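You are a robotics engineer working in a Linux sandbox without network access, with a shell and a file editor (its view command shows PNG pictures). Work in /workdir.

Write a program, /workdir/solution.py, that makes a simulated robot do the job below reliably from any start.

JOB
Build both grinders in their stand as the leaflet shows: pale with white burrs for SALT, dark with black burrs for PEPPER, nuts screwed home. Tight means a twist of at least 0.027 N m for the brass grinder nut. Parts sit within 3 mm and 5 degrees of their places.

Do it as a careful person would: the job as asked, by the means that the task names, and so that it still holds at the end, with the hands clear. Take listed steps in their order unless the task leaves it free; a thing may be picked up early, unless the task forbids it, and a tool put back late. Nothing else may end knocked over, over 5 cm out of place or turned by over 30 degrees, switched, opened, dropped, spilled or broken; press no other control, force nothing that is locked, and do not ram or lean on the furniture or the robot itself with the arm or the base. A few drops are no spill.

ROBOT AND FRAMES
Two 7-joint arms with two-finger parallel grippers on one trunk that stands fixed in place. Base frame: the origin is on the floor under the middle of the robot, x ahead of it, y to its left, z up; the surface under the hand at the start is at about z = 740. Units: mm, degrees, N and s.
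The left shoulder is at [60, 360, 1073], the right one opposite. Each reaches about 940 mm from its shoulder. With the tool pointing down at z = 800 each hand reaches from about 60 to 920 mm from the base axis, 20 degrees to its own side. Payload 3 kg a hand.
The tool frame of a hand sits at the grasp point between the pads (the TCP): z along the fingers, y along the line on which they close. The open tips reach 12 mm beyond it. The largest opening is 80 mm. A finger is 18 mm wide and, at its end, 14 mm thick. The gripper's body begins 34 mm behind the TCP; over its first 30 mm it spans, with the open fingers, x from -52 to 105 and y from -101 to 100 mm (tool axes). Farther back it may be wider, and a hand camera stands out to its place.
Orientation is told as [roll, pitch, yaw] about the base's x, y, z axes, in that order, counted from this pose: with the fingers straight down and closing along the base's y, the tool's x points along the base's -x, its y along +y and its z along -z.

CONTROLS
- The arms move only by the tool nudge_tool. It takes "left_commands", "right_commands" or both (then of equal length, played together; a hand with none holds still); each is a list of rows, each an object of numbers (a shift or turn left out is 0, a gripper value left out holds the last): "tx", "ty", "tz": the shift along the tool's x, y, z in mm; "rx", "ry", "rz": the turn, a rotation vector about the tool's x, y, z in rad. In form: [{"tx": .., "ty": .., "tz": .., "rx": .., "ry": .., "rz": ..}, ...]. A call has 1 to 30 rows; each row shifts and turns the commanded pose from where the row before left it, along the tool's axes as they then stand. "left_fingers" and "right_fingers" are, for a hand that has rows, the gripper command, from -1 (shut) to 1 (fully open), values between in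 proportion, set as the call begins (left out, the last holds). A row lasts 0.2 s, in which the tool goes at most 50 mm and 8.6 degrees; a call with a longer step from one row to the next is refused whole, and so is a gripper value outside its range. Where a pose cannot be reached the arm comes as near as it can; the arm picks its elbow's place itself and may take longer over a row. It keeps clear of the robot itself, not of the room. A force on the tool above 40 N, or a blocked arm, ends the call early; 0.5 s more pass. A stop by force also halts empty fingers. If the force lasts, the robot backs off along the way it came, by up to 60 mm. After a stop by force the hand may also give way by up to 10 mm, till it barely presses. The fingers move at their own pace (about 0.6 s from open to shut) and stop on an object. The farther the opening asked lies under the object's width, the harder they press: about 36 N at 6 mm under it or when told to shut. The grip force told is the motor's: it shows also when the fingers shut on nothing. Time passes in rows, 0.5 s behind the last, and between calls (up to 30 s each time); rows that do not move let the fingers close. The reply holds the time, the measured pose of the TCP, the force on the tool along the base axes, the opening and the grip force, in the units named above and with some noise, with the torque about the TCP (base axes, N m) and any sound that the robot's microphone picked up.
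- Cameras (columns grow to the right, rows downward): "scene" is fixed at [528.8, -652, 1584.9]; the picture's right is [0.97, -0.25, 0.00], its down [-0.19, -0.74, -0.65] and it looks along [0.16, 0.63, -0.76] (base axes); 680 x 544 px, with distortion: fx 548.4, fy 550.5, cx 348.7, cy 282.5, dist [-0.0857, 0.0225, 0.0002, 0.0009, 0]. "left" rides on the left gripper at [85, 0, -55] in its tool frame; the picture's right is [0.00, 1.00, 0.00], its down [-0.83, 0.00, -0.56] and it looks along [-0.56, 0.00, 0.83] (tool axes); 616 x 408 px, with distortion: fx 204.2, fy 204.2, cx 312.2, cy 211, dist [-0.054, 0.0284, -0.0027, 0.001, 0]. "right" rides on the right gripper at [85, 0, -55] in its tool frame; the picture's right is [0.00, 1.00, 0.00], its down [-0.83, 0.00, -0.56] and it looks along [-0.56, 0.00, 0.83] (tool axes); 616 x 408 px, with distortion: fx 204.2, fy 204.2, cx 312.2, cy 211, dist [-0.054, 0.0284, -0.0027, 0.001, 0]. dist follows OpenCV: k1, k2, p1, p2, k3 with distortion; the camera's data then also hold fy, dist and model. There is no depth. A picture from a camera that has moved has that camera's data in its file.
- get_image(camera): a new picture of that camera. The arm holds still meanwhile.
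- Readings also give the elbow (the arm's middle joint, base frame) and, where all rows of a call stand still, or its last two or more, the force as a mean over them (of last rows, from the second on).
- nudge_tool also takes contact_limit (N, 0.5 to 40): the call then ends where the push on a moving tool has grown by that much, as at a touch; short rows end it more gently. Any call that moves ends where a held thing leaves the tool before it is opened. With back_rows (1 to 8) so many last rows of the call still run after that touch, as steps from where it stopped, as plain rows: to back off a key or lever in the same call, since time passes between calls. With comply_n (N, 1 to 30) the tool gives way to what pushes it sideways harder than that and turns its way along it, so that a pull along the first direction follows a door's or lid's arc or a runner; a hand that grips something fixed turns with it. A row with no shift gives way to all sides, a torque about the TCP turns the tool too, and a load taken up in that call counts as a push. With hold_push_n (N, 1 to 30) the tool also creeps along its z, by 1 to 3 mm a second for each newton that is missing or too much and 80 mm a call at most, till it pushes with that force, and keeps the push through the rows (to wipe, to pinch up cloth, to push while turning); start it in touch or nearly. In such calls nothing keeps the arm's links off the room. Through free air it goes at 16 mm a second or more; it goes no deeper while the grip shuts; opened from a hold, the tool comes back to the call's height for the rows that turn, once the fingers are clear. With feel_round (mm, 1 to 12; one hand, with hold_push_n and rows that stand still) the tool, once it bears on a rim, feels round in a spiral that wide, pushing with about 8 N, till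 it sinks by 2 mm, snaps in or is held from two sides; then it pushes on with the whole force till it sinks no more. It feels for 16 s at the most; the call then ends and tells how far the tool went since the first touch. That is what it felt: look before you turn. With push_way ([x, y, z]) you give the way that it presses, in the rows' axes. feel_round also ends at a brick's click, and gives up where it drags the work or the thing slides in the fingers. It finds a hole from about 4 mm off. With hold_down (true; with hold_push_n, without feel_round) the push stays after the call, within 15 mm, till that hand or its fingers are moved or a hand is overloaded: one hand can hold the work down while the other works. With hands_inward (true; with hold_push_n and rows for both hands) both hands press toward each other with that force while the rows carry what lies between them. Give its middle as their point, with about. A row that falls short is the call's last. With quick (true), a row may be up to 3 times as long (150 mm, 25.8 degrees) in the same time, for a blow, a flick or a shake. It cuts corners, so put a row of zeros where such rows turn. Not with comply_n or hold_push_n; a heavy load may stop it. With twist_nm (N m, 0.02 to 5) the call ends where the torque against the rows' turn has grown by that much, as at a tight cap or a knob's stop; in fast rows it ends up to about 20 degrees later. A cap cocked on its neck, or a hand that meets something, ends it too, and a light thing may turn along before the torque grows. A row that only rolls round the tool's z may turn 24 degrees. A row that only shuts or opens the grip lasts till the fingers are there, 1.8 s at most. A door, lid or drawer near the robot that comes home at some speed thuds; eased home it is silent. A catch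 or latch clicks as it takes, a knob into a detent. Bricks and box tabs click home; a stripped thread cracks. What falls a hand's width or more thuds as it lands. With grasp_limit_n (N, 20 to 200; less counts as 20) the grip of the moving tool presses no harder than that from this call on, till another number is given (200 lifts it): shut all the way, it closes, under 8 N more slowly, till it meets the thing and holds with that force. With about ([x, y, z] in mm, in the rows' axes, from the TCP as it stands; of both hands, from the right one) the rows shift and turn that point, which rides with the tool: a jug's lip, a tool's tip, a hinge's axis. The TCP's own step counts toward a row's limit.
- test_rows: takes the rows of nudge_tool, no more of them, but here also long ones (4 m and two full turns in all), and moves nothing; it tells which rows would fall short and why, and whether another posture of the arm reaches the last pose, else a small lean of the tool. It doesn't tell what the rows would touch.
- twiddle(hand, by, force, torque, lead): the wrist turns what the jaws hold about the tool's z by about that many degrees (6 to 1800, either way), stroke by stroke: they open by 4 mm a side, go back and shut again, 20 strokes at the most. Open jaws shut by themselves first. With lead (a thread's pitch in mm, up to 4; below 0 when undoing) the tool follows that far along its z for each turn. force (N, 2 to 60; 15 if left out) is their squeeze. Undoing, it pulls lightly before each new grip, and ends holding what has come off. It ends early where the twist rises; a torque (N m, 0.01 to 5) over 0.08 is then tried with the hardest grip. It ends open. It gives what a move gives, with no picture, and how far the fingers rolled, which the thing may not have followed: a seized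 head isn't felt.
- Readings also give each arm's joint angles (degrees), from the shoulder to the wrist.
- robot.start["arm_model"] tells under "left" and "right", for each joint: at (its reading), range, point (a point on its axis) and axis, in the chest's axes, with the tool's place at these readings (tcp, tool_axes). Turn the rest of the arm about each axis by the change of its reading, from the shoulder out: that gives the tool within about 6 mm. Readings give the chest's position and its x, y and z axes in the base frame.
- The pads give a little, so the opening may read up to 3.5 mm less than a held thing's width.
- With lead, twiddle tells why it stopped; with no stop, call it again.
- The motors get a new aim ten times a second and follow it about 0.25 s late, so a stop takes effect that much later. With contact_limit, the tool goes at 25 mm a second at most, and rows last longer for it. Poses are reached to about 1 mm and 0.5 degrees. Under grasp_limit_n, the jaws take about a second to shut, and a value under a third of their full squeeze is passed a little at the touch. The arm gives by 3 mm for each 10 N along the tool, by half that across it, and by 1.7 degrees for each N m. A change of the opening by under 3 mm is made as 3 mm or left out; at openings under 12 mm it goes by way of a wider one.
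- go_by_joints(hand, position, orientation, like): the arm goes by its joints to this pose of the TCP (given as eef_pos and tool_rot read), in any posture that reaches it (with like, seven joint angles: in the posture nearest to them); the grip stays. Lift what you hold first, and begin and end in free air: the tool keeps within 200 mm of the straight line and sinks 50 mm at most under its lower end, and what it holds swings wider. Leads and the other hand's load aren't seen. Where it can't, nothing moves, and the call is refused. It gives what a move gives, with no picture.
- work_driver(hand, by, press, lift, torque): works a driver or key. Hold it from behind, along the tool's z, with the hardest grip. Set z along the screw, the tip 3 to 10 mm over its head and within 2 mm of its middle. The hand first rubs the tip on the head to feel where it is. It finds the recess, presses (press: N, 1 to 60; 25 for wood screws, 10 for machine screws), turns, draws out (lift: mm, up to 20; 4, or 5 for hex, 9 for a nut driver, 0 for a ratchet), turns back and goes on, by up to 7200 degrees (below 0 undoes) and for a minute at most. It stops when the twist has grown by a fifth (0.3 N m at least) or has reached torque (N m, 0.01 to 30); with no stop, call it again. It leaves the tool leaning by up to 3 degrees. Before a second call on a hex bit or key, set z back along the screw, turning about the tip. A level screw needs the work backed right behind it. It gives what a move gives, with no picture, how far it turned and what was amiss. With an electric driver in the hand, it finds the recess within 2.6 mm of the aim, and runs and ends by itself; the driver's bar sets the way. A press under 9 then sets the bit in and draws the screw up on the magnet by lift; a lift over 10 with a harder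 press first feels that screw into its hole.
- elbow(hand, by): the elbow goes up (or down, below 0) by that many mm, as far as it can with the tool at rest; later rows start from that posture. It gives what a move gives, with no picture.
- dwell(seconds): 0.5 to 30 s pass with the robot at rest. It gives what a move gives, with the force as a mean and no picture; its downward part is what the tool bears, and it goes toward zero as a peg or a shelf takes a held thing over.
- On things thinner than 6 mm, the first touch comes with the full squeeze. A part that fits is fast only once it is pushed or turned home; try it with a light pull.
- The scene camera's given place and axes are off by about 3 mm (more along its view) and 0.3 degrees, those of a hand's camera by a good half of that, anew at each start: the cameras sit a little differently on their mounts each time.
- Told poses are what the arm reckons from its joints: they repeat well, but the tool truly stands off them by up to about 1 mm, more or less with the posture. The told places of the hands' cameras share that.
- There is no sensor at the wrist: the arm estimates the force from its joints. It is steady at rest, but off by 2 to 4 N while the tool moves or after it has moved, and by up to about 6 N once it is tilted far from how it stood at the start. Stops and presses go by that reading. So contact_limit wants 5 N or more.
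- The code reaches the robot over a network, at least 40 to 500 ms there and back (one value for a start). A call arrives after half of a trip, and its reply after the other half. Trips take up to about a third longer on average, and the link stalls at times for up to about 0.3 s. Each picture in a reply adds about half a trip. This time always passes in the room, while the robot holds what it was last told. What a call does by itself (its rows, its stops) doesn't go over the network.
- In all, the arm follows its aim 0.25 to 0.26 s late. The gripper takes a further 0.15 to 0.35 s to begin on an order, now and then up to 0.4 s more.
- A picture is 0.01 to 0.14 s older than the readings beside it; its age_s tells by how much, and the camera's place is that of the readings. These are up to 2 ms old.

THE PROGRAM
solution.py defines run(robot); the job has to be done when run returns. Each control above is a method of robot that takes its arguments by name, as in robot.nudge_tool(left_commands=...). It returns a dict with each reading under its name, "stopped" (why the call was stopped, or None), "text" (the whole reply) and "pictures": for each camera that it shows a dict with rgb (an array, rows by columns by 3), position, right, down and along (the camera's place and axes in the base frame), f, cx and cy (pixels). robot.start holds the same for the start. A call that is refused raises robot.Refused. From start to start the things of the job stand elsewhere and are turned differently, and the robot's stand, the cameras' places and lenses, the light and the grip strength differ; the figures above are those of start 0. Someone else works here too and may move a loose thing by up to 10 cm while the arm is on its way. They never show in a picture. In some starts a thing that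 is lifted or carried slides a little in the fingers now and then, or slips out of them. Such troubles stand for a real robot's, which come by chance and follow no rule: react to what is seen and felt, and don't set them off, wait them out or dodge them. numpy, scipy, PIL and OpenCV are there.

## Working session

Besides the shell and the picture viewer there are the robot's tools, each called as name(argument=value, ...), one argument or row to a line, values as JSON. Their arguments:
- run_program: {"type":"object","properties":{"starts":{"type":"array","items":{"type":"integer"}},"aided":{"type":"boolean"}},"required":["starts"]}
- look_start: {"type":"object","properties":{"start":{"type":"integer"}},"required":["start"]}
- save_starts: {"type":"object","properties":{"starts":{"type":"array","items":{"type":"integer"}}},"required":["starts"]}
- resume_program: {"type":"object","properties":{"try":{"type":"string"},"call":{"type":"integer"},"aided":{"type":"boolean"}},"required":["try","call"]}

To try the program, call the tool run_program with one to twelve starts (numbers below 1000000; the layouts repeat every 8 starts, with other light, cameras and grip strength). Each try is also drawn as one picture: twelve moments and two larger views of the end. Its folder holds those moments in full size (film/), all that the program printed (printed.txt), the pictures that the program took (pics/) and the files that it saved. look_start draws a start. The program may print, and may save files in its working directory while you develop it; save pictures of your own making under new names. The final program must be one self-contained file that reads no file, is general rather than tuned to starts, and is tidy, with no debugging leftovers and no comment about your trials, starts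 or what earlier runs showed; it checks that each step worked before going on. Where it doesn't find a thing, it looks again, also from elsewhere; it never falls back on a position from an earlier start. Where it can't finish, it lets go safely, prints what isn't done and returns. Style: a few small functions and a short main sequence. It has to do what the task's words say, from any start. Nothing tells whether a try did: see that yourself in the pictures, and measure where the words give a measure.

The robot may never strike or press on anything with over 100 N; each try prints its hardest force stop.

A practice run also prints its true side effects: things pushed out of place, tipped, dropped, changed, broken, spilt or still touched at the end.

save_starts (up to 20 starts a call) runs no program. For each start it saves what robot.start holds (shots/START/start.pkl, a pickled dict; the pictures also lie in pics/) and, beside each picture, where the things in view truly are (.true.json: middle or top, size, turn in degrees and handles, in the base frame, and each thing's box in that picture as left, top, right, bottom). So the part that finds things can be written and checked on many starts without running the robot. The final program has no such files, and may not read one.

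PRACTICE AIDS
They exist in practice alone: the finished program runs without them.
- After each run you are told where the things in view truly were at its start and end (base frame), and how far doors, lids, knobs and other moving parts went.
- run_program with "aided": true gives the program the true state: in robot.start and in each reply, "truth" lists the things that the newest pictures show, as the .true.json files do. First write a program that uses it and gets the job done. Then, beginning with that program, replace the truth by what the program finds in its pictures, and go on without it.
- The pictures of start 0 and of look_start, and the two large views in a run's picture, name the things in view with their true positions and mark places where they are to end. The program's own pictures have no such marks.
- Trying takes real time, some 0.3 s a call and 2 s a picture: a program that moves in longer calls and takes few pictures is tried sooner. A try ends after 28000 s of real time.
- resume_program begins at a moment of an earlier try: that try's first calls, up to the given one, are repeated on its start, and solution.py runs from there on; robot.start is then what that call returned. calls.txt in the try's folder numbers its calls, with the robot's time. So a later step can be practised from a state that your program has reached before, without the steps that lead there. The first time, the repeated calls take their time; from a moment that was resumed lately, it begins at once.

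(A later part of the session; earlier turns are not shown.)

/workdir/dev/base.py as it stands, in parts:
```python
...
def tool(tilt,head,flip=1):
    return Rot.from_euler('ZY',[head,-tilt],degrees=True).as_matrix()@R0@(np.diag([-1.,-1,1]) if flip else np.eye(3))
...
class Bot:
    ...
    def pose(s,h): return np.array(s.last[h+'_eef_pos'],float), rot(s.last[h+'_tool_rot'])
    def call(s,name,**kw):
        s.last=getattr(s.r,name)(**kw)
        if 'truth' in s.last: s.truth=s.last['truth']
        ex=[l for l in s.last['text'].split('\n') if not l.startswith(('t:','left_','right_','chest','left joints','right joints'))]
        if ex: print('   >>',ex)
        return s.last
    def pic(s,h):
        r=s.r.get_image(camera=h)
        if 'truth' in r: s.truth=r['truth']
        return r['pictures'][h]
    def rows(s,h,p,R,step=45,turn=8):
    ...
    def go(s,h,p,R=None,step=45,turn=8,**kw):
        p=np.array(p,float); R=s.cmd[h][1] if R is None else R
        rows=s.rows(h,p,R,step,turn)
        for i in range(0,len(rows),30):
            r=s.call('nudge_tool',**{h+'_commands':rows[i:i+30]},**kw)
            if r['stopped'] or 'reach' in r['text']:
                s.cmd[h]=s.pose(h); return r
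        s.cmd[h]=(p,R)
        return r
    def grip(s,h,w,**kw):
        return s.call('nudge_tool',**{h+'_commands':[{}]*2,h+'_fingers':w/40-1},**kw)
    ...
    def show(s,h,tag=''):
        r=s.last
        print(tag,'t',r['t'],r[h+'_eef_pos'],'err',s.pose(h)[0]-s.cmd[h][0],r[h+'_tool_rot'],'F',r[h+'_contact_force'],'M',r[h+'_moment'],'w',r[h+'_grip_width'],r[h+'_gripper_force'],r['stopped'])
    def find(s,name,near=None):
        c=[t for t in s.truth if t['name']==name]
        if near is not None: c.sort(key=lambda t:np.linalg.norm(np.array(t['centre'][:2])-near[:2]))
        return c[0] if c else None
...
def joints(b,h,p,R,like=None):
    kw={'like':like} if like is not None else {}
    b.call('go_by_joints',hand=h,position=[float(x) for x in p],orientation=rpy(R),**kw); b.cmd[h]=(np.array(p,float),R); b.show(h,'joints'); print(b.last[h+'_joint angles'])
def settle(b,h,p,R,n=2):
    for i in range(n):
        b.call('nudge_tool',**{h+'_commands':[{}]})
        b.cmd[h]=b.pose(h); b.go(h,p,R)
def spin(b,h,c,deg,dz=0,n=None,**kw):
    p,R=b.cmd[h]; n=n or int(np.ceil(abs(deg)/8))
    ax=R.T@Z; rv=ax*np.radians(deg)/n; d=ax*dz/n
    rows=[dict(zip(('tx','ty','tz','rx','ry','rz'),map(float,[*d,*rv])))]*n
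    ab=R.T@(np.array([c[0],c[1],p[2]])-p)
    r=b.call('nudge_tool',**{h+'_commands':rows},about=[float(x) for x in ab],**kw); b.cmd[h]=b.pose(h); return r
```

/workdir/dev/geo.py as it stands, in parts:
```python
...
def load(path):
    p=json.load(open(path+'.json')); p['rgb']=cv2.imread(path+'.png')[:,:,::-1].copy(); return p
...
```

View /workdir/start0/pics/000_scene.png

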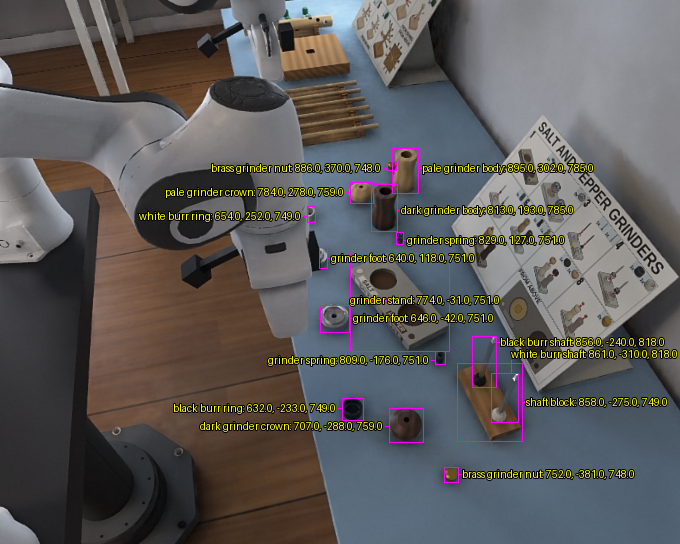

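```bash
cd /workdir; ls runs/013_start0 runs/013_start0/pics | tail -30; cat shots/0/pics/000_scene.true.json | head -c 5000; ls pics
```

```text
runs/013_start0:
calls.txt
film
film.png
pics
printed.txt
solution.py

runs/013_start0/pics:
254_right.json
254_right.png
255_scene.json
255_scene.png
260_right.json
260_right.png
264_scene.json
264_scene.png
268_left.json
268_left.png
269_scene.json
269_scene.png
273_left.json
273_left.png
274_scene.json
274_scene.png
275_right.json
275_right.png
{"time_s": 0.0, "things": [{"name": "grinder stand", "centre": [774.0, -31.0, 751.0], "size": [210.0, 88.0, 22.0], "yaw": -74.0, "tilt": 0, "foot_top_z": [740.0, 762.0], "box": [350, 253, 449, 351]}, {"name": "grinder foot", "centre": [640.0, 118.0, 751.0], "size": [54.0, 54.0, 22.0], "yaw": -84.0, "tilt": 0, "foot_top_z": [740.0, 762.0], "box": [319, 247, 327, 268]}, {"name": "white burr shaft", "centre": [861.0, -310.0, 818.0], "size": [24.0, 24.0, 143.0], "yaw": -86.0, "tilt": 0, "foot_top_z": [747.0, 890.0], "box": [491, 373, 518, 422]}, {"name": "white burr ring", "centre": [654.0, 252.0, 749.0], "size": [34.0, 34.0, 18.0], "yaw": -58.0, "tilt": 0, "foot_top_z": [740.0, 758.0], "box": [307, 206, 315, 222]}, {"name": "grinder spring", "centre": [829.0, 127.0, 751.0], "size": [14.0, 14.0, 22.0], "yaw": -107.0, "tilt": 0, "foot_top_z": [740.0, 762.0], "box": [396, 232, 403, 244]}, {"name": "pale grinder body", "centre": [895.0, 302.0, 785.0], "size": [54.0, 54.0, 90.0], "yaw": -94.0, "tilt": 0, "foot_top_z": [740.0, 830.0], "box": [392, 148, 418, 193]}, {"name": "pale grinder crown", "centre": [784.0, 278.0, 759.0], "size": [52.0, 52.0, 39.0], "yaw": -73.0, "tilt": 0, "foot_top_z": [740.0, 779.0], "box": [350, 182, 373, 203]}, {"name": "grinder foot", "centre": [646.0, -42.0, 751.0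], "size": [54.0, 54.0, 22.0], "yaw": -58.0, "tilt": 0, "foot_top_z": [740.0, 762.0], "box": [320, 305, 349, 332]}, {"name": "black burr shaft", "centre": [856.0, -240.0, 818.0], "size": [24.0, 24.0, 143.0], "yaw": -86.0, "tilt": 0, "foot_top_z": [747.0, 890.0], "box": [472, 336, 496, 387]}, {"name": "black burr ring", "centre": [632.0, -233.0, 749.0], "size": [34.0, 34.0, 18.0], "yaw": -67.0, "tilt": 0, "foot_top_z": [740.0, 758.0], "box": [342, 398, 363, 420]}, {"name": "grinder spring", "centre": [809.0, -176.0, 751.0], "size": [14.0, 14.0, 22.0], "yaw": -97.0, "tilt": 0, "foot_top_z": [740.0, 762.0], "box": [435, 351, 445, 364]}, {"name": "dark grinder body", "centre": [813.0, 193.0, 785.0], "size": [54.0, 54.0, 90.0], "yaw": -80.0, "tilt": 0, "foot_top_z": [740.0, 830.0], "box": [371, 184, 397, 231]}, {"name": "dark grinder crown", "centre": [707.0, -288.0, 759.0], "size": [52.0, 52.0, 39.0], "yaw": -72.0, "tilt": 0, "foot_top_z": [740.0, 779.0], "box": [389, 408, 423, 442]}, {"name": "brass grinder nut", "centre": [886.0, 370.0, 748.0], "size": [20.0, 20.0, 17.0], "yaw": -130.0, "tilt": 0, "foot_top_z": [740.0, 757.0], "box": [387, 161, 396, 170]}, {"name": "brass grinder nut", "centre": [752.0, -381.0, 748.0], "size": [20.0, 20.0, 17.0], "yaw": -68.0, "tilt": 0, "foot_top_z": [740.0, 757.0], "box": [444, 467, 458, 482]}, {"name": "shaft block", "centre": [858.0, -275.0, 749.0], "size": [130.0, 52.0, 18.0], "yaw": -86.0, "tilt": 0, "foot_top_z": [740.0, 758.0], "box": [457, 363, 522, 441]}]}048.png
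050.png
a.png
b.png
c.png
```

```bash
cd /workdir; cat dev/base.py > solution.py; cat >> solution.py <<'EOF'
def run(robot):
    b=Bot(robot); h='right'
    xy=np.array([786.3,-78.])
    def nut(tag):
        b.pic(h); t=b.find('brass grinder nut',xy); s=b.find('dark grinder crown'); d=b.find('dark grinder body'); print(tag,t['centre'],t['yaw'],t['tilt'],'crown',s['centre'],s['yaw'],s['tilt'],'rel',(t['yaw']-s['yaw'])%360,'body',d and d['yaw']); b.show(h); print(b.last['right_joint angles'])
    nut('start')
    for tq in (0.02,0.03,0.04,0.05,0.06,0.08,0.1,0.15):
        b.call('twiddle',hand=h,by=60,force=15,torque=tq,lead=0.8); nut('tq %g'%tq)
EOF
```

```text
(no output)
```

resume_program(
  try="013_start0",
  call=229,
  aided=true,
)

```text
start 0: the program ran to its end; ended at 613 s after 17 calls; force stops 0; side effects: grinder pepper crown is still touched; picture: runs/014_start0/film.png
truly, at the start (base frame, mm): grinder stand middle [774.0, -31.0, 751.0], turned -74.0 degrees; grinder foot middle [640.0, 118.0, 751.0], turned -84.0 degrees; white burr shaft middle [861.0, -310.0, 818.0], turned -86.0 degrees; white burr ring middle [654.0, 252.0, 749.0], turned -58.0 degrees; grinder spring middle [829.0, 127.0, 751.0], turned -107.0 degrees; pale grinder body middle [895.0, 302.0, 785.0], turned -94.0 degrees; pale grinder crown middle [784.0, 278.0, 759.0], turned -73.0 degrees; grinder foot middle [646.0, -42.0, 751.0], turned -58.0 degrees; black burr shaft middle [856.0, -240.0, 818.0], turned -86.0 degrees; black burr ring middle [632.0, -233.0, 749.0], turned -67.0 degrees; grinder spring middle [809.0, -176.0, 751.0], turned -97.0 degrees; dark grinder body middle [813.0, 193.0, 785.0], turned -80.0 degrees; dark grinder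 crown middle [707.0, -288.0, 759.0], turned -72.0 degrees; brass grinder nut middle [886.0, 370.0, 748.0], turned -130.0 degrees; brass grinder nut middle [752.0, -381.0, 748.0], turned -68.0 degrees; shaft block middle [858.0, -275.0, 749.0], turned -86.0 degrees
truly, at the end (base frame, mm): grinder stand middle [774.0, -31.0, 751.0], turned -74.0 degrees; grinder foot middle [761.0, 16.0, 769.0], turned -87.0 degrees; white burr shaft middle [758.0, 26.0, 833.0], turned -74.0 degrees; white burr ring middle [654.0, 252.0, 749.0], turned -58.0 degrees; grinder spring middle [829.0, 127.0, 751.0], turned -107.0 degrees; pale grinder body middle [895.0, 302.0, 785.0], turned -94.0 degrees; pale grinder crown middle [784.0, 278.0, 759.0], turned -73.0 degrees; grinder foot middle [786.0, -78.0, 765.0], turned -66.0 degrees; dark grinder body middle [786.0, -78.0, 815.0], turned -118.0 degrees; dark grinder crown middle [785.0, -79.0, 873.0], turned -132.0 degrees; brass grinder nut middle [886.0, 370.0, 748.0], turned -130.0 degrees; brass grinder nut middle [785.0, -79.0, 901.0], turned -88.0 degrees; shaft block middle [858.0, -276.0, 749.0], turned -86.0 degrees; grinder leaflet middle [1048.0, -71.0, 873.0], turned -90.0 degrees
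 2.0', 'strokes: 2', 'stopped: the twist at the wrist rose to the torque asked for']
tq 0.04 [786.0, -78.0, 901.0] -89.0 0 crown [786.0, -78.0, 872.0] -132.0 0 rel 43.0 body -118.0
 t 550.3 [785.8, -78.2, 912.7] err [ 0.  -0.6  0. ] [0.4, 0.0, 1.5] F [-0.5, 1.0, 1.0] M [-0.07, 0.06, 0.04] w 31.1 0.0 the twist at the wrist rose to the torque asked for
[20.0, 54.1, 1.9, 58.6, -1.3, 67.2, 20.1]
   >> ['fingers rolled: 2.0', 'strokes: 2', 'stopped: the twist at the wrist rose to the torque asked for']
tq 0.05 [786.0, -78.0, 901.0] -86.0 0 crown [786.0, -78.0, 873.0] -132.0 0 rel 46.0 body -118.0
 t 562.4 [785.9, -78.7, 912.9] err [ 0.1 -1.1  0.2] [0.4, 0.0, -7.6] F [-0.4, 0.4, -1.2] M [-0.22, -0.09, -0.17] w 30.9 0.0 the twist at the wrist rose to the torque asked for
[20.8, 54.0, 0.5, 58.8, -0.1, 67.1, 28.8]
   >> ['fingers rolled: 2.0', 'strokes: 2', 'stopped: the twist at the wrist rose to the torque asked for']
tq 0.06 [786.0, -79.0, 901.0] -89.0 0 crown [786.0, -79.0, 873.0] -132.0 0 rel 43.0 body -118.0
 t 574.9 [785.7, -78.9, 913.1] err [-0.1 -1.3  0.4] [0.3, 0.0, -18.3] F [-1.4, 1.3, 0.0] M [-0.27, 0.03, 0.08] w 30.9 0.1 the twist at the wrist rose to the torque asked for
[21.8, 53.8, -1.2, 59.1, 1.3, 66.9, 38.9]
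   >> ['fingers rolled: 2.0', 'strokes: 2', 'stopped: the twist at the wrist rose to the torque asked for']
tq 0.08 [786.0, -78.0, 901.0] -88.0 0 crown [786.0, -79.0, 873.0] -132.0 0 rel 44.0 body -118.0
 t 587.0 [785.7, -78.9, 913.1] err [-0.1 -1.3  0.4] [0.4, 0.0, -26.5] F [-0.6, 1.6, -0.1] M [-0.2, 0.14, 0.15] w 29.9 0.1 the twist at the wrist rose to the torque asked for
[22.5, 53.8, -2.5, 59.2, 2.4, 66.8, 46.6]
   >> ['fingers rolled: 9.0', 'strokes: 2', 'stopped: the twist at the wrist rose to the torque asked for']
tq 0.1 [786.0, -78.0, 901.0] -87.0 0 crown [786.0, -79.0, 873.0] -132.0 0 rel 45.0 body -118.0
 t 599.5 [785.7, -78.5, 913.0] err [-0.1 -0.9  0.3] [0.2, 0.0, -38.7] F [-1.6, 1.9, -0.6] M [-0.28, -0.19, 0.12] w 30.1 0.0 the twist at the wrist rose to the torque asked for
[23.7, 54.0, -4.4, 59.0, 4.0, 67.0, 58.3]
   >> ['fingers rolled: 12.0', 'strokes: 2', 'stopped: the twist at the wrist rose to the torque asked for']
tq 0.15 [785.0, -79.0, 901.0] -88.0 0 crown [785.0, -79.0, 873.0] -132.0 0 rel 44.0 body -118.0
 t 613.2 [786.2, -79.1, 914.4] err [ 0.4 -1.5  1.7] [-0.1, -0.1, -61.5] F [0.4, 1.7, 0.9] M [-0.3, 0.08, -0.15] w 30.9 0.1 the twist at the wrist rose to the torque asked for
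[25.8, 54.3, -8.0, 58.3, 6.9, 67.9, 79.9]
```

```bash
cd /workdir; cat runs/014_start0/printed.txt; cat runs/014_start0/calls.txt | tail -20
```

```text
start [785.0, -78.0, 901.0] -76.0 0 crown [786.0, -78.0, 872.0] -132.0 0 rel 56.0 body -118.0
 t 513.0 [785.8, -77.6, 912.7] err [0. 0. 0.] [0.0, 0.1, 24.8] F [-1.0, 0.9, -0.3] M [-0.4, -0.11, 0.13] w 30.9 0.0 None
[18.2, 54.5, 5.4, 58.0, -4.7, 67.8, -1.7]
   >> ['fingers rolled: 2.0', 'strokes: 2', 'stopped: the twist at the wrist rose to the torque asked for']
tq 0.02 [786.0, -78.0, 901.0] -85.0 0 crown [786.0, -78.0, 872.0] -132.0 0 rel 47.0 body -118.0
 t 525.5 [786.0, -78.1, 912.8] err [ 0.2 -0.5  0.1] [0.3, 0.1, 16.5] F [-1.7, 1.3, 0.2] M [-0.14, 0.08, 0.12] w 30.9 0.0 the twist at the wrist rose to the torque asked for
[18.7, 54.4, 4.2, 58.2, -3.4, 67.6, 6.0]
   >> ['fingers rolled: 2.0', 'strokes: 2', 'stopped: the twist at the wrist rose to the torque asked for']
tq 0.03 [786.0, -78.0, 901.0] -88.0 0 crown [786.0, -78.0, 872.0] -132.0 0 rel 44.0 body -118.0
 t 537.9 [786.0, -78.1, 912.6] err [ 0.2 -0.5 -0.1] [0.4, 0.1, 10.0] F [-1.4, 0.7, 0.1] M [-0.26, -0.19, 0.09] w 30.9 0.1 the twist at the wrist rose to the torque asked for
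[19.2, 54.2, 3.3, 58.4, -2.4, 67.4, 12.1]
   >> ['fingers rolled: 2.0', 'strokes: 2', 'stopped: the twist at the wrist rose to the torque asked for']
tq 0.04 [786.0, -78.0, 901.0] -89.0 0 crown [786.0, -78.0, 872.0] -132.0 0 rel 43.0 body -118.0
 t 550.3 [785.8, -78.2, 912.7] err [ 0.  -0.6  0. ] [0.4, 0.0, 1.5] F [-0.5, 1.0, 1.0] M [-0.07, 0.06, 0.04] w 31.1 0.0 the twist at the wrist rose to the torque asked for
[20.0, 54.1, 1.9, 58.6, -1.3, 67.2, 20.1]
   >> ['fingers rolled: 2.0', 'strokes: 2', 'stopped: the twist at the wrist rose to the torque asked for']
tq 0.05 [786.0, -78.0, 901.0] -86.0 0 crown [786.0, -78.0, 873.0] -132.0 0 rel 46.0 body -118.0
 t 562.4 [785.9, -78.7, 912.9] err [ 0.1 -1.1  0.2] [0.4, 0.0, -7.6] F [-0.4, 0.4, -1.2] M [-0.22, -0.09, -0.17] w 30.9 0.0 the twist at the wrist rose to the torque asked for
[20.8, 54.0, 0.5, 58.8, -0.1, 67.1, 28.8]
   >> ['fingers rolled: 2.0', 'strokes: 2', 'stopped: the twist at the wrist rose to the torque asked for']
tq 0.06 [786.0, -79.0, 901.0] -89.0 0 crown [786.0, -79.0, 873.0] -132.0 0 rel 43.0 body -118.0
 t 574.9 [785.7, -78.9, 913.1] err [-0.1 -1.3  0.4] [0.3, 0.0, -18.3] F [-1.4, 1.3, 0.0] M [-0.27, 0.03, 0.08] w 30.9 0.1 the twist at the wrist rose to the torque asked for
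[21.8, 53.8, -1.2, 59.1, 1.3, 66.9, 38.9]
   >> ['fingers rolled: 2.0', 'strokes: 2', 'stopped: the twist at the wrist rose to the torque asked for']
tq 0.08 [786.0, -78.0, 901.0] -88.0 0 crown [786.0, -79.0, 873.0] -132.0 0 rel 44.0 body -118.0
 t 587.0 [785.7, -78.9, 913.1] err [-0.1 -1.3  0.4] [0.4, 0.0, -26.5] F [-0.6, 1.6, -0.1] M [-0.2, 0.14, 0.15] w 29.9 0.1 the twist at the wrist rose to the torque asked for
[22.5, 53.8, -2.5, 59.2, 2.4, 66.8, 46.6]
   >> ['fingers rolled: 9.0', 'strokes: 2', 'stopped: the twist at the wrist rose to the torque asked for']
tq 0.1 [786.0, -78.0, 901.0] -87.0 0 crown [786.0, -79.0, 873.0] -132.0 0 rel 45.0 body -118.0
 t 599.5 [785.7, -78.5, 913.0] err [-0.1 -0.9  0.3] [0.2, 0.0, -38.7] F [-1.6, 1.9, -0.6] M [-0.28, -0.19, 0.12] w 30.1 0.0 the twist at the wrist rose to the torque asked for
[23.7, 54.0, -4.4, 59.0, 4.0, 67.0, 58.3]
   >> ['fingers rolled: 12.0', 'strokes: 2', 'stopped: the twist at the wrist rose to the torque asked for']
tq 0.15 [785.0, -79.0, 901.0] -88.0 0 crown [785.0, -79.0, 873.0] -132.0 0 rel 44.0 body -118.0
 t 613.2 [786.2, -79.1, 914.4] err [ 0.4 -1.5  1.7] [-0.1, -0.1, -61.5] F [0.4, 1.7, 0.9] M [-0.3, 0.08, -0.15] w 30.9 0.1 the twist at the wrist rose to the torque asked for
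[25.8, 54.3, -8.0, 58.3, 6.9, 67.9, 79.9]
227 512.8 s get_image
228 512.9 s get_image
229 513.0 s get_image
230 513.2 s get_image
231 525.5 s twiddle
232 525.6 s get_image
233 537.9 s twiddle
234 537.9 s get_image
235 550.3 s twiddle
236 550.3 s get_image
237 562.4 s twiddle
238 562.5 s get_image
239 574.9 s twiddle
240 575.0 s get_image
241 587.0 s twiddle
242 587.1 s get_image
243 599.5 s twiddle
244 599.6 s get_image
245 613.2 s twiddle
246 613.2 s get_image
```

```bash
cd /workdir; cat dev/base.py > solution.py; cat >> solution.py <<'EOF'
def run(robot):
    b=Bot(robot); h='right'
    xy=np.array([785.8,-78.])
    def nut(tag):
        b.pic(h); t=b.find('brass grinder nut',xy); s=b.find('dark grinder crown'); d=b.find('dark grinder body'); print(tag,t['centre'],t['yaw'],t['tilt'],'crown',s['centre'],s['yaw'],s['tilt'],'rel',(t['yaw']-s['yaw'])%360,'body',d and d['yaw']); b.show(h)
    b.grip('left',78); p,R=b.cmd['left']; b.go('left',p-R[:,2]*80)
    nut('start')
    b.go(h,[*xy,940]); b.go(h,[*xy,940],tool(20,25,0)); 
    for push,tw in ((0,0.03),(4,0.03),(8,0.03),(15,0.03),(15,0.05),(15,0.08),(25,0.08),(25,0.12)):
        settle(b,h,[*xy,925],tool(20,35,0),1); b.go(h,[*xy,913.5],step=5)
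        b.grip(h,0); b.grip(h,0)
        kw={}
        if push:
            kw=dict(hold_push_n=push,push_way=[float(x) for x in b.cmd[h][1].T@-Z])
            b.call('nudge_tool',**{h+'_commands':[{}]*10},**kw); b.cmd[h]=b.pose(h); b.show(h,'pressed')
        spin(b,h,xy,-30,n=15,twist_nm=tw,**kw); nut('push %g tw %g'%(push,tw))
        b.grip(h,32); b.cmd[h]=b.pose(h); b.go(h,b.cmd[h][0]*[1,1,0]+[0,0,925])
EOF
```

```text
(no output)
```

resume_program(
  try="013_start0",
  call=229,
  aided=true,
)

```text
start 0: the program ran to its end; ended at 609 s after 84 calls; force stops 0; side effects: none; picture: runs/015_start0/film.png
truly, at the start (base frame, mm): grinder stand middle [774.0, -31.0, 751.0], turned -74.0 degrees; grinder foot middle [640.0, 118.0, 751.0], turned -84.0 degrees; white burr shaft middle [861.0, -310.0, 818.0], turned -86.0 degrees; white burr ring middle [654.0, 252.0, 749.0], turned -58.0 degrees; grinder spring middle [829.0, 127.0, 751.0], turned -107.0 degrees; pale grinder body middle [895.0, 302.0, 785.0], turned -94.0 degrees; pale grinder crown middle [784.0, 278.0, 759.0], turned -73.0 degrees; grinder foot middle [646.0, -42.0, 751.0], turned -58.0 degrees; black burr shaft middle [856.0, -240.0, 818.0], turned -86.0 degrees; black burr ring middle [632.0, -233.0, 749.0], turned -67.0 degrees; grinder spring middle [809.0, -176.0, 751.0], turned -97.0 degrees; dark grinder body middle [813.0, 193.0, 785.0], turned -80.0 degrees; dark grinder crown middle [707.0, -288.0, 759.0], turned -72.0 degrees; brass grinder nut middle [886.0, 370.0, 748.0], turned -130.0 degrees; brass grinder nut middle [752.0, -381.0, 748.0], turned -68.0 degrees; shaft block middle [858.0, -275.0, 749.0], turned -86.0 degrees
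truly, at the end (base frame, mm): grinder stand middle [774.0, -31.0, 751.0], turned -74.0 degrees; grinder foot middle [761.0, 15.0, 769.0], turned -87.0 degrees; white burr shaft middle [758.0, 26.0, 833.0], turned -75.0 degrees; white burr ring middle [654.0, 252.0, 749.0], turned -58.0 degrees; grinder spring middle [829.0, 127.0, 751.0], turned -107.0 degrees; pale grinder body middle [895.0, 302.0, 785.0], turned -94.0 degrees; pale grinder crown middle [784.0, 278.0, 759.0], turned -73.0 degrees; grinder foot middle [788.0, -78.0, 765.0], turned -68.0 degrees; dark grinder body middle [788.0, -77.0, 815.0], turned -122.0 degrees; dark grinder crown middle [788.0, -77.0, 872.0], turned -161.0 degrees; brass grinder nut middle [886.0, 370.0, 748.0], turned -130.0 degrees; brass grinder nut middle [788.0, -77.0, 901.0], turned -118.0 degrees; grinder leaflet middle [1048.0, -71.0, 873.0], turned -90.0 degrees; shaft block middle [858.0, -276.0, 749.0], turned -86.0 degrees
.22, -0.11, -0.15] w 18.9 36.0 stopped in row 4 (right hand): the torque grew by the amount asked; the commanded pose is now the measured one
pressed t 570.3 [787.2, -77.9, 913.5] err [0. 0. 0.] [0.2, -20.8, 34.5] F [-1.9, -0.8, 14.7] M [0.07, 0.11, 0.15] w 18.7 36.4 None
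   >> ['stopped in row 7 (right hand): the torque grew by the amount asked; the commanded pose is now the measured one']
push 15 tw 0.05 [788.0, -77.0, 901.0] -112.0 0 crown [788.0, -77.0, 872.0] -155.0 0 rel 43.0 body -121.0
 t 572.2 [787.2, -77.5, 913.5] err [0. 0. 0.] [-0.2, -20.8, 25.4] F [-1.8, -0.8, 0.4] M [-0.01, 0.06, 0.06] w 18.7 35.6 stopped in row 7 (right hand): the torque grew by the amount asked; the commanded pose is now the measured one
pressed t 582.4 [787.1, -77.5, 913.0] err [0. 0. 0.] [0.1, -20.6, 35.0] F [-3.3, 1.1, 14.8] M [-0.16, -0.04, -0.11] w 18.5 35.8 None
   >> ['stopped in row 2 (right hand): the torque grew by the amount asked; the commanded pose is now the measured one']
push 15 tw 0.08 [788.0, -77.0, 901.0] -114.0 0 crown [788.0, -77.0, 872.0] -156.0 0 rel 42.0 body -121.0
 t 583.6 [787.0, -77.5, 913.2] err [0. 0. 0.] [0.1, -20.5, 32.6] F [-2.1, -0.7, 1.3] M [-0.06, 0.03, -0.03] w 18.5 35.4 stopped in row 2 (right hand): the torque grew by the amount asked; the commanded pose is now the measured one
pressed t 593.6 [788.6, -77.0, 913.2] err [0. 0. 0.] [-0.2, -20.9, 35.0] F [-3.2, -0.3, 25.1] M [-0.12, -0.02, -0.23] w 18.5 35.9 None
   >> ['stopped in row 3 (right hand): the torque grew by the amount asked; the commanded pose is now the measured one']
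push 25 tw 0.08 [790.0, -77.0, 901.0] -114.0 1 crown [790.0, -77.0, 873.0] -157.0 1 rel 43.0 body -121.0
 t 594.6 [788.8, -77.8, 913.1] err [0. 0. 0.] [-0.2, -21.0, 33.4] F [-2.8, 0.1, 1.9] M [-0.1, -0.04, -0.05] w 18.5 36.5 stopped in row 3 (right hand): the torque grew by the amount asked; the commanded pose is now the measured one
pressed t 604.7 [788.5, -77.7, 913.1] err [0. 0. 0.] [-0.2, -21.2, 35.3] F [-2.8, 0.4, 25.3] M [0.01, -0.06, 0.01] w 18.5 35.7 None
   >> ['stopped in row 5 (right hand): the torque grew by the amount asked; the commanded pose is now the measured one']
push 25 tw 0.12 [791.0, -77.0, 901.0] -118.0 1 crown [790.0, -77.0, 873.0] -160.0 1 rel 42.0 body -122.0
 t 606.6 [789.0, -77.7, 913.0] err [0. 0. 0.] [0.0, -21.1, 27.9] F [-1.1, 0.9, 2.4] M [-0.01, 0.05, -0.09] w 18.5 35.9 stopped in row 5 (right hand): the torque grew by the amount asked; the commanded pose is now the measured one
```

```bash
cd /workdir; cat runs/015_start0/printed.txt
```

```text
start [786.0, -78.0, 901.0] -76.0 0 crown [786.0, -78.0, 872.0] -132.0 0 rel 56.0 body -118.0
 t 515.6 [785.6, -77.8, 912.4] err [-0.4 -0.4  0. ] [0.0, 0.1, 24.8] F [-2.8, 0.9, 1.2] M [-0.4, -0.35, 0.06] w 30.9 0.1 None
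   >> ['stopped in row 7 (right hand): the torque grew by the amount asked; the commanded pose is now the measured one']
push 0 tw 0.03 [786.0, -79.0, 901.0] -85.0 0 crown [786.0, -78.0, 872.0] -142.0 0 rel 57.0 body -119.0
 t 525.5 [786.1, -78.3, 913.4] err [0. 0. 0.] [0.4, -20.3, 25.0] F [-1.2, 0.6, 0.4] M [-0.14, 0.07, 0.1] w 18.7 35.9 stopped in row 7 (right hand): the torque grew by the amount asked; the commanded pose is now the measured one
pressed t 535.8 [785.8, -78.3, 913.5] err [0. 0. 0.] [-0.2, -19.9, 34.9] F [-1.1, 1.1, 3.6] M [-0.21, 0.1, 0.02] w 18.9 36.3 None
   >> ['stopped in row 4 (right hand): the torque grew by the amount asked; the commanded pose is now the measured one']
push 4 tw 0.03 [786.0, -78.0, 901.0] -89.0 0 crown [786.0, -78.0, 872.0] -145.0 0 rel 56.0 body -119.0
 t 537.0 [785.8, -78.5, 913.5] err [0. 0. 0.] [-0.1, -19.9, 31.5] F [-1.3, 0.0, 1.2] M [0.0, 0.16, 0.15] w 18.9 35.5 stopped in row 4 (right hand): the torque grew by the amount asked; the commanded pose is now the measured one
pressed t 547.2 [787.0, -77.9, 914.0] err [0. 0. 0.] [-0.2, -20.2, 35.1] F [-1.8, 0.2, 8.6] M [-0.12, 0.25, 0.17] w 18.9 36.3 None
   >> ['stopped in row 7 (right hand): the torque grew by the amount asked; the commanded pose is now the measured one']
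push 8 tw 0.03 [788.0, -78.0, 901.0] -99.0 0 crown [787.0, -78.0, 872.0] -148.0 0 rel 49.0 body -119.0
 t 549.0 [787.1, -78.0, 914.0] err [0. 0. 0.] [-0.1, -20.2, 25.1] F [-1.6, 1.2, 0.2] M [-0.13, -0.11, -0.01] w 18.9 36.0 stopped in row 7 (right hand): the torque grew by the amount asked; the commanded pose is now the measured one
pressed t 559.0 [786.6, -77.7, 913.3] err [0. 0. 0.] [-0.2, -20.6, 35.0] F [-2.9, 0.7, 14.7] M [-0.14, 0.08, -0.12] w 18.9 36.2 None
   >> ['stopped in row 4 (right hand): the torque grew by the amount asked; the commanded pose is now the measured one']
push 15 tw 0.03 [788.0, -77.0, 901.0] -103.0 0 crown [788.0, -78.0, 872.0] -149.0 0 rel 46.0 body -119.0
 t 560.2 [786.7, -78.1, 913.4] err [0. 0. 0.] [-0.2, -20.5, 31.2] F [-2.2, -1.1, 1.6] M [-0.22, -0.11, -0.15] w 18.9 36.0 stopped in row 4 (right hand): the torque grew by the amount asked; the commanded pose is now the measured one
pressed t 570.3 [787.2, -77.9, 913.5] err [0. 0. 0.] [0.2, -20.8, 34.5] F [-1.9, -0.8, 14.7] M [0.07, 0.11, 0.15] w 18.7 36.4 None
   >> ['stopped in row 7 (right hand): the torque grew by the amount asked; the commanded pose is now the measured one']
push 15 tw 0.05 [788.0, -77.0, 901.0] -112.0 0 crown [788.0, -77.0, 872.0] -155.0 0 rel 43.0 body -121.0
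 t 572.2 [787.2, -77.5, 913.5] err [0. 0. 0.] [-0.2, -20.8, 25.4] F [-1.8, -0.8, 0.4] M [-0.01, 0.06, 0.06] w 18.7 35.6 stopped in row 7 (right hand): the torque grew by the amount asked; the commanded pose is now the measured one
pressed t 582.4 [787.1, -77.5, 913.0] err [0. 0. 0.] [0.1, -20.6, 35.0] F [-3.3, 1.1, 14.8] M [-0.16, -0.04, -0.11] w 18.5 35.8 None
   >> ['stopped in row 2 (right hand): the torque grew by the amount asked; the commanded pose is now the measured one']
push 15 tw 0.08 [788.0, -77.0, 901.0] -114.0 0 crown [788.0, -77.0, 872.0] -156.0 0 rel 42.0 body -121.0
 t 583.6 [787.0, -77.5, 913.2] err [0. 0. 0.] [0.1, -20.5, 32.6] F [-2.1, -0.7, 1.3] M [-0.06, 0.03, -0.03] w 18.5 35.4 stopped in row 2 (right hand): the torque grew by the amount asked; the commanded pose is now the measured one
pressed t 593.6 [788.6, -77.0, 913.2] err [0. 0. 0.] [-0.2, -20.9, 35.0] F [-3.2, -0.3, 25.1] M [-0.12, -0.02, -0.23] w 18.5 35.9 None
   >> ['stopped in row 3 (right hand): the torque grew by the amount asked; the commanded pose is now the measured one']
push 25 tw 0.08 [790.0, -77.0, 901.0] -114.0 1 crown [790.0, -77.0, 873.0] -157.0 1 rel 43.0 body -121.0
 t 594.6 [788.8, -77.8, 913.1] err [0. 0. 0.] [-0.2, -21.0, 33.4] F [-2.8, 0.1, 1.9] M [-0.1, -0.04, -0.05] w 18.5 36.5 stopped in row 3 (right hand): the torque grew by the amount asked; the commanded pose is now the measured one
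pressed t 604.7 [788.5, -77.7, 913.1] err [0. 0. 0.] [-0.2, -21.2, 35.3] F [-2.8, 0.4, 25.3] M [0.01, -0.06, 0.01] w 18.5 35.7 None
   >> ['stopped in row 5 (right hand): the torque grew by the amount asked; the commanded pose is now the measured one']
push 25 tw 0.12 [791.0, -77.0, 901.0] -118.0 1 crown [790.0, -77.0, 873.0] -160.0 1 rel 42.0 body -122.0
 t 606.6 [789.0, -77.7, 913.0] err [0. 0. 0.] [0.0, -21.1, 27.9] F [-1.1, 0.9, 2.4] M [-0.01, 0.05, -0.09] w 18.5 35.9 stopped in row 5 (right hand): the torque grew by the amount asked; the commanded pose is now the measured one
```

```bash
cd /workdir; cat dev/base.py > solution.py; cat >> solution.py <<'EOF'
def run(robot):
    b=Bot(robot); h='right'
    xy=np.array([785.8,-78.])
    b.grip('left',78); p,R=b.cmd['left']; b.go('left',p-R[:,2]*80)
    b.go(h,[*xy,960]); b.go(h,[*xy,960],tool(20,25,0)); 
    for tw in (0.03,0.05,0.08,0.12):
      for n in (15,30,6):
        b.go(h,[*xy,960],tool(20,35,0))
        b.call('nudge_tool',**{h+'_commands':[{}]*10})
        print('free',tw,n); spin(b,h,xy,-30,n=n,twist_nm=tw)
    for i in range(6):
        b.call('dwell',seconds=3); b.show(h)
    for i in range(3):
        b.call('dwell',seconds=20); b.show(h)
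    print(b.last['text'])
EOF
```

```text
(no output)
```

resume_program(
  try="013_start0",
  call=229,
  aided=true,
)

```text
start 0: the program ran to its end; ended at 680 s after 49 calls; force stops 0; side effects: none; picture: runs/016_start0/film.png
truly, at the start (base frame, mm): grinder stand middle [774.0, -31.0, 751.0], turned -74.0 degrees; grinder foot middle [640.0, 118.0, 751.0], turned -84.0 degrees; white burr shaft middle [861.0, -310.0, 818.0], turned -86.0 degrees; white burr ring middle [654.0, 252.0, 749.0], turned -58.0 degrees; grinder spring middle [829.0, 127.0, 751.0], turned -107.0 degrees; pale grinder body middle [895.0, 302.0, 785.0], turned -94.0 degrees; pale grinder crown middle [784.0, 278.0, 759.0], turned -73.0 degrees; grinder foot middle [646.0, -42.0, 751.0], turned -58.0 degrees; black burr shaft middle [856.0, -240.0, 818.0], turned -86.0 degrees; black burr ring middle [632.0, -233.0, 749.0], turned -67.0 degrees; grinder spring middle [809.0, -176.0, 751.0], turned -97.0 degrees; dark grinder body middle [813.0, 193.0, 785.0], turned -80.0 degrees; dark grinder crown middle [707.0, -288.0, 759.0], turned -72.0 degrees; brass grinder nut middle [886.0, 370.0, 748.0], turned -130.0 degrees; brass grinder nut middle [752.0, -381.0, 748.0], turned -68.0 degrees; shaft block middle [858.0, -275.0, 749.0], turned -86.0 degrees
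truly, at the end (base frame, mm): grinder stand middle [774.0, -31.0, 751.0], turned -74.0 degrees; grinder foot middle [761.0, 15.0, 769.0], turned -87.0 degrees; white burr shaft middle [758.0, 26.0, 833.0], turned -75.0 degrees; white burr ring middle [654.0, 252.0, 749.0], turned -58.0 degrees; grinder spring middle [829.0, 127.0, 751.0], turned -107.0 degrees; pale grinder body middle [895.0, 302.0, 785.0], turned -94.0 degrees; pale grinder crown middle [784.0, 278.0, 759.0], turned -73.0 degrees; grinder foot middle [786.0, -78.0, 765.0], turned -66.0 degrees; dark grinder body middle [786.0, -78.0, 815.0], turned -118.0 degrees; dark grinder crown middle [786.0, -78.0, 872.0], turned -132.0 degrees; brass grinder nut middle [886.0, 370.0, 748.0], turned -130.0 degrees; brass grinder nut middle [786.0, -78.0, 901.0], turned -76.0 degrees; shaft block middle [858.0, -276.0, 749.0], turned -86.0 degrees; grinder leaflet middle [1048.0, -71.0, 873.0], turned -90.0 degrees
 0.05 30
   >> ['stopped in row 5 (right hand): the torque grew by the amount asked; the commanded pose is now the measured one']
free 0.05 6
free 0.08 15
   >> ['stopped in row 15 (right hand): the torque grew by the amount asked; the commanded pose is now the measured one']
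free 0.08 30
   >> ['stopped in row 28 (right hand): the torque grew by the amount asked; the commanded pose is now the measured one']
free 0.08 6
free 0.12 15
free 0.12 30
   >> ['stopped in row 14 (right hand): the torque grew by the amount asked; the commanded pose is now the measured one']
free 0.12 6
 t 600.8 [785.4, -78.7, 959.6] err [ 0.  -0.3 -0.2] [0.3, -19.9, 5.1] F [-1.3, 0.4, 0.0] M [-0.22, 0.11, -0.03] w 30.9 0.0 None
 t 604.4 [785.4, -78.6, 959.6] err [ 0.  -0.2 -0.2] [0.3, -19.9, 5.1] F [-1.4, 0.6, -0.3] M [-0.21, 0.09, -0.05] w 30.9 0.0 None
 t 608.0 [785.4, -78.7, 959.6] err [ 0.  -0.3 -0.2] [0.3, -19.9, 5.1] F [-1.3, 0.5, 0.0] M [-0.18, 0.12, -0.04] w 30.9 0.1 None
 t 611.6 [785.4, -78.7, 959.6] err [ 0.  -0.3 -0.2] [0.3, -19.9, 5.1] F [-1.4, 0.5, -0.1] M [-0.19, 0.1, -0.04] w 30.9 0.0 None
 t 615.1 [785.4, -78.7, 959.6] err [ 0.  -0.3 -0.2] [0.3, -19.9, 5.1] F [-1.4, 0.6, -0.1] M [-0.2, 0.09, -0.06] w 30.9 0.1 None
 t 618.7 [785.4, -78.7, 959.6] err [ 0.  -0.3 -0.2] [0.3, -19.9, 5.1] F [-1.4, 0.7, -0.1] M [-0.2, 0.09, -0.05] w 30.9 0.0 None
 t 639.3 [785.4, -78.7, 959.6] err [ 0.  -0.3 -0.2] [0.3, -19.9, 5.1] F [-1.6, 0.7, -0.1] M [-0.21, 0.07, -0.05] w 30.9 0.1 None
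 t 659.9 [785.4, -78.7, 959.6] err [ 0.  -0.3 -0.2] [0.3, -19.9, 5.1] F [-1.4, 0.7, -0.1] M [-0.23, 0.1, -0.06] w 30.9 0.1 None
 t 680.4 [785.4, -78.7, 959.6] err [ 0.  -0.3 -0.2] [0.3, -19.9, 5.1] F [-1.3, 0.5, -0.3] M [-0.22, 0.12, -0.06] w 30.9 0.0 None
t: 680.4
left_eef_pos: [704.8, -95.2, 888.8]
left_tool_rot: [0.7, -77.8, 11.0]
left_contact_force: [2.1, 3.3, -1.4]
left_mean force: [2.11, 3.33, -1.42]
left_moment: [0.13, 0.06, -0.17]
left_grip_width: 77.9
left_gripper_force: 0.0
left_joint angles: [93.2, 91.7, -75.9, 91.3, -4.6, 12.9, 99.6]
left_elbow: [121.9, 41.1, 1042.8]
right_eef_pos: [785.4, -78.7, 959.6]
right_tool_rot: [0.3, -19.9, 5.1]
right_contact_force: [-1.3, 0.5, -0.3]
right_mean force: [-1.35, 0.53, -0.22]
right_moment: [-0.22, 0.12, -0.06]
right_grip_width: 30.9
right_gripper_force: 0.0
right_joint angles: [23.6, 38.5, -2.2, 84.9, -6.7, 37.6, 21.6]
right_elbow: [301.0, -257.8, 1269.0]
chest position: [-0.0, 0.1, 1073.2]
chest axes: [[1.0, 0.0, 0.0], [0.0, 1.0, 0.0], [0.0, 0.0, 1.0]]
```

```bash
cd /workdir; cat runs/016_start0/printed.txt
```

```text
free 0.03 15
free 0.03 30
   >> ['stopped in row 3 (right hand): the torque grew by the amount asked; the commanded pose is now the measured one']
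free 0.03 6
   >> ['stopped in row 3 (right hand): the torque grew by the amount asked; the commanded pose is now the measured one']
free 0.05 15
free 0.05 30
   >> ['stopped in row 5 (right hand): the torque grew by the amount asked; the commanded pose is now the measured one']
free 0.05 6
free 0.08 15
   >> ['stopped in row 15 (right hand): the torque grew by the amount asked; the commanded pose is now the measured one']
free 0.08 30
   >> ['stopped in row 28 (right hand): the torque grew by the amount asked; the commanded pose is now the measured one']
free 0.08 6
free 0.12 15
free 0.12 30
   >> ['stopped in row 14 (right hand): the torque grew by the amount asked; the commanded pose is now the measured one']
free 0.12 6
 t 600.8 [785.4, -78.7, 959.6] err [ 0.  -0.3 -0.2] [0.3, -19.9, 5.1] F [-1.3, 0.4, 0.0] M [-0.22, 0.11, -0.03] w 30.9 0.0 None
 t 604.4 [785.4, -78.6, 959.6] err [ 0.  -0.2 -0.2] [0.3, -19.9, 5.1] F [-1.4, 0.6, -0.3] M [-0.21, 0.09, -0.05] w 30.9 0.0 None
 t 608.0 [785.4, -78.7, 959.6] err [ 0.  -0.3 -0.2] [0.3, -19.9, 5.1] F [-1.3, 0.5, 0.0] M [-0.18, 0.12, -0.04] w 30.9 0.1 None
 t 611.6 [785.4, -78.7, 959.6] err [ 0.  -0.3 -0.2] [0.3, -19.9, 5.1] F [-1.4, 0.5, -0.1] M [-0.19, 0.1, -0.04] w 30.9 0.0 None
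 t 615.1 [785.4, -78.7, 959.6] err [ 0.  -0.3 -0.2] [0.3, -19.9, 5.1] F [-1.4, 0.6, -0.1] M [-0.2, 0.09, -0.06] w 30.9 0.1 None
 t 618.7 [785.4, -78.7, 959.6] err [ 0.  -0.3 -0.2] [0.3, -19.9, 5.1] F [-1.4, 0.7, -0.1] M [-0.2, 0.09, -0.05] w 30.9 0.0 None
 t 639.3 [785.4, -78.7, 959.6] err [ 0.  -0.3 -0.2] [0.3, -19.9, 5.1] F [-1.6, 0.7, -0.1] M [-0.21, 0.07, -0.05] w 30.9 0.1 None
 t 659.9 [785.4, -78.7, 959.6] err [ 0.  -0.3 -0.2] [0.3, -19.9, 5.1] F [-1.4, 0.7, -0.1] M [-0.23, 0.1, -0.06] w 30.9 0.1 None
 t 680.4 [785.4, -78.7, 959.6] err [ 0.  -0.3 -0.2] [0.3, -19.9, 5.1] F [-1.3, 0.5, -0.3] M [-0.22, 0.12, -0.06] w 30.9 0.0 None
t: 680.4
left_eef_pos: [704.8, -95.2, 888.8]
left_tool_rot: [0.7, -77.8, 11.0]
left_contact_force: [2.1, 3.3, -1.4]
left_mean force: [2.11, 3.33, -1.42]
left_moment: [0.13, 0.06, -0.17]
left_grip_width: 77.9
left_gripper_force: 0.0
left_joint angles: [93.2, 91.7, -75.9, 91.3, -4.6, 12.9, 99.6]
left_elbow: [121.9, 41.1, 1042.8]
right_eef_pos: [785.4, -78.7, 959.6]
right_tool_rot: [0.3, -19.9, 5.1]
right_contact_force: [-1.3, 0.5, -0.3]
right_mean force: [-1.35, 0.53, -0.22]
right_moment: [-0.22, 0.12, -0.06]
right_grip_width: 30.9
right_gripper_force: 0.0
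right_joint angles: [23.6, 38.5, -2.2, 84.9, -6.7, 37.6, 21.6]
right_elbow: [301.0, -257.8, 1269.0]
chest position: [-0.0, 0.1, 1073.2]
chest axes: [[1.0, 0.0, 0.0], [0.0, 1.0, 0.0], [0.0, 0.0, 1.0]]
```

```bash
cd /workdir; cat dev/base.py > solution.py; cat >> solution.py <<'EOF'
def run(robot):
    b=Bot(robot); h='right'
    sc=robot.start['pictures']['scene']; o=np.array(sc['position']); al=np.array(sc['along']); rt=np.array(sc['right']); dn=np.array(sc['down'])
    p=o+al*420
    out=[]
    def T(x,z): x=np.array(x);z=np.array(z); return np.stack([x,np.cross(z,x),z],1)
    for R in (T(dn,rt),T(-dn,rt),T(al,rt),T(-al,rt),T(rt,dn),T(-rt,dn),T(dn,-al),T(rt,-al)):
        try:
            joints(b,h,p+R[:,2]*60,R); pp=b.pic('scene'); out.append((pp,b.pose(h)))
        except robot.Refused as e: print('refused',e)
    pickle.dump(out,open('hand.pkl','wb'))
    joints(b,h,[550,-200,1040],tool(0,0,0))
    for tgt,R in (([900,-200,760],tool(0,0,0)),([700,-200,760],tool(0,0,0)),([620,-200,760],tool(50,0,0))):
        r=robot.test_rows(right_commands=b.rows(h,np.array(tgt,float),R,step=1000,turn=100)); print(r)
EOF
python - <<'EOF'
import json,numpy as np,pickle
T={}
for s in range(8):
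    st=pickle.load(open(f'/workdir/shots/{s}/start.pkl','rb'))
    seen={}
    for k in (s,s+8):
      for c in ('scene','left','right'):
        for t in json.load(open(f'/workdir/shots/{k}/pics/000_{c}.true.json'))['things']:
            n=t['name']+(' L' if t['centre'][1]>40 else ' R')*(t['name'] in('grinder foot','grinder spring','brass grinder nut'))
            seen[n]=t
    for n,t in seen.items(): T.setdefault(n,{})[s]=t
    print(s,st['chest position'],st['left_eef_pos'],st['right_eef_pos'],st['left_tool_rot'])
for n in sorted(T):
    print(f'{n:22s}',' '.join(f"({T[n][s]['centre'][0]:4.0f},{T[n][s]['centre'][1]:4.0f},{T[n][s]['yaw']:4.0f})" if s in T[n] else ' '*16 for s in range(8)))
pickle.dump(T,open('/workdir/dev/layouts.pkl','wb'))
EOF
```

```text
0 [-0.0, 0.1, 1073.2] [602.2, 265.8, 1087.5] [545.2, -199.3, 1044.1] [0.0, 0.0, 0.0]
1 [-0.3, 0.1, 1072.9] [642.4, 249.2, 1044.6] [591.3, -223.5, 1078.7] [0.0, 0.1, -0.1]
2 [-0.1, -0.0, 1073.0] [512.8, 240.4, 1060.0] [577.3, -218.0, 1063.7] [0.0, 0.0, -0.1]
3 [-0.1, 0.1, 1073.0] [494.0, 236.8, 1084.2] [528.7, -211.3, 1038.5] [0.0, 0.0, -0.1]
4 [0.1, -0.1, 1073.1] [503.3, 168.8, 1046.8] [458.9, -254.2, 1042.7] [0.0, 0.0, 0.0]
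5 [0.0, 0.1, 1072.9] [556.7, 206.6, 1032.8] [635.8, -229.8, 1020.4] [0.0, 0.0, -0.1]
6 [0.1, -0.1, 1072.8] [582.0, 228.5, 1076.6] [609.2, -276.7, 1061.3] [0.0, 0.0, 0.0]
7 [0.0, -0.1, 1072.9] [562.4, 176.6, 1001.5] [583.8, -243.7, 1019.5] [0.0, -0.1, -0.1]
black burr ring        ( 632,-233, -67) ( 693,-197, -88) ( 715,-317, -88) ( 696,-254, -89) ( 643,-224, -97) ( 800,-182,-104) ( 600,-201, -93) ( 684,-215,-123)
black burr shaft       ( 856,-240, -86) ( 861,-211, -94) ( 860,-251, -96) ( 903,-172, -93) ( 865,-219, -91) ( 887,-127, -94) ( 899,-166, -91) ( 867,-257, -72)
brass grinder nut L    ( 886, 370,-130) ( 634, 282, -66) ( 684, 372, -53) ( 686, 369,-111) ( 792, 399,-122) ( 725, 222, -81) ( 643, 359, -91) ( 660, 312,-126)
brass grinder nut R    ( 752,-381, -68) ( 675,-379, -61) ( 627,-342,-121) ( 738,-390, -79) ( 640,-280, -94) ( 799,-387, -89) ( 787,-398,-126) ( 625,-257, -96)
dark grinder body      ( 813, 193, -80) ( 880, 205,-113) ( 882, 238, -97) ( 892, 138,-107) ( 855, 249, -78) ( 859, 238,-100) ( 837, 167,-104) ( 890, 216,-102)
dark grinder crown     ( 707,-288, -72) ( 725,-281, -54) ( 751,-239, -77) ( 801,-259, -85) ( 742,-258, -68) ( 762,-290, -97) ( 684,-278,-105) ( 778,-263, -84)
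drying rack arm                         ( 761, 528, -90)                  ( 761, 528, -90)                                                                    
grinder foot L         ( 640, 118, -84) ( 665, 177, -83) ( 627, 104,-116) ( 624, 141,-111) ( 697, 143, -89) ( 638, 165, -82) ( 682,  97, -61) ( 630, 120, -88)
grinder foot R         ( 646, -42, -58) ( 626,-187,-103) ( 641,-180, -54) ( 628, -90,-111) ( 654,-128, -99) ( 624,-183,-105) ( 651, -44,-122) ( 641,-142, -78)
grinder spring L       ( 829, 127,-107) ( 813, 178,-104) ( 806, 140,-116) ( 682, 161, -93) ( 670,  88, -66) ( 793, 160, -57) ( 776, 208, -70) ( 818, 222, -63)
grinder spring R       ( 809,-176, -97) ( 775,-186, -58) ( 774,-176,-123) ( 719,-210, -71) ( 684,-192, -88) ( 718,-186, -82) ( 730,-221, -98) ( 800,-206, -69)
grinder stand          ( 774, -31, -74) ( 758,  -1,-119) ( 770,  -1,-118) ( 751,  -5, -72) ( 796, -44,-113) ( 751,  -7, -69) ( 800, -47, -96) ( 790, -44, -77)
pale grinder body      ( 895, 302, -94) ( 902, 324, -79) ( 916, 318, -74) ( 941, 271, -58) ( 945, 263, -91) ( 861, 341,-113) ( 887, 310, -85) ( 854, 316, -95)
pale grinder crown     ( 784, 278, -73) ( 746, 245,-105) ( 747, 248, -95) ( 844, 216, -83) ( 748, 289,-101) ( 763, 289, -73) ( 694, 192, -97) ( 772, 286,-116)
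shaft block            ( 858,-275, -86) ( 859,-246, -94) ( 856,-286, -96)                  ( 865,-254, -91) ( 885,-162, -94) ( 899,-201, -91) ( 878,-290, -72)
white burr ring        ( 654, 252, -58) ( 681, 270, -91) ( 672, 284, -64) ( 716, 293,-110) ( 633, 185, -94) ( 620, 236,-115) ( 621, 222, -87) ( 690, 238, -98)
white burr shaft       ( 861,-310, -86) ( 856,-281, -94) ( 852,-321, -96) ( 899,-242, -93) ( 864,-289, -91) ( 882,-197, -94) ( 898,-236, -91) ( 889,-323, -72)
```

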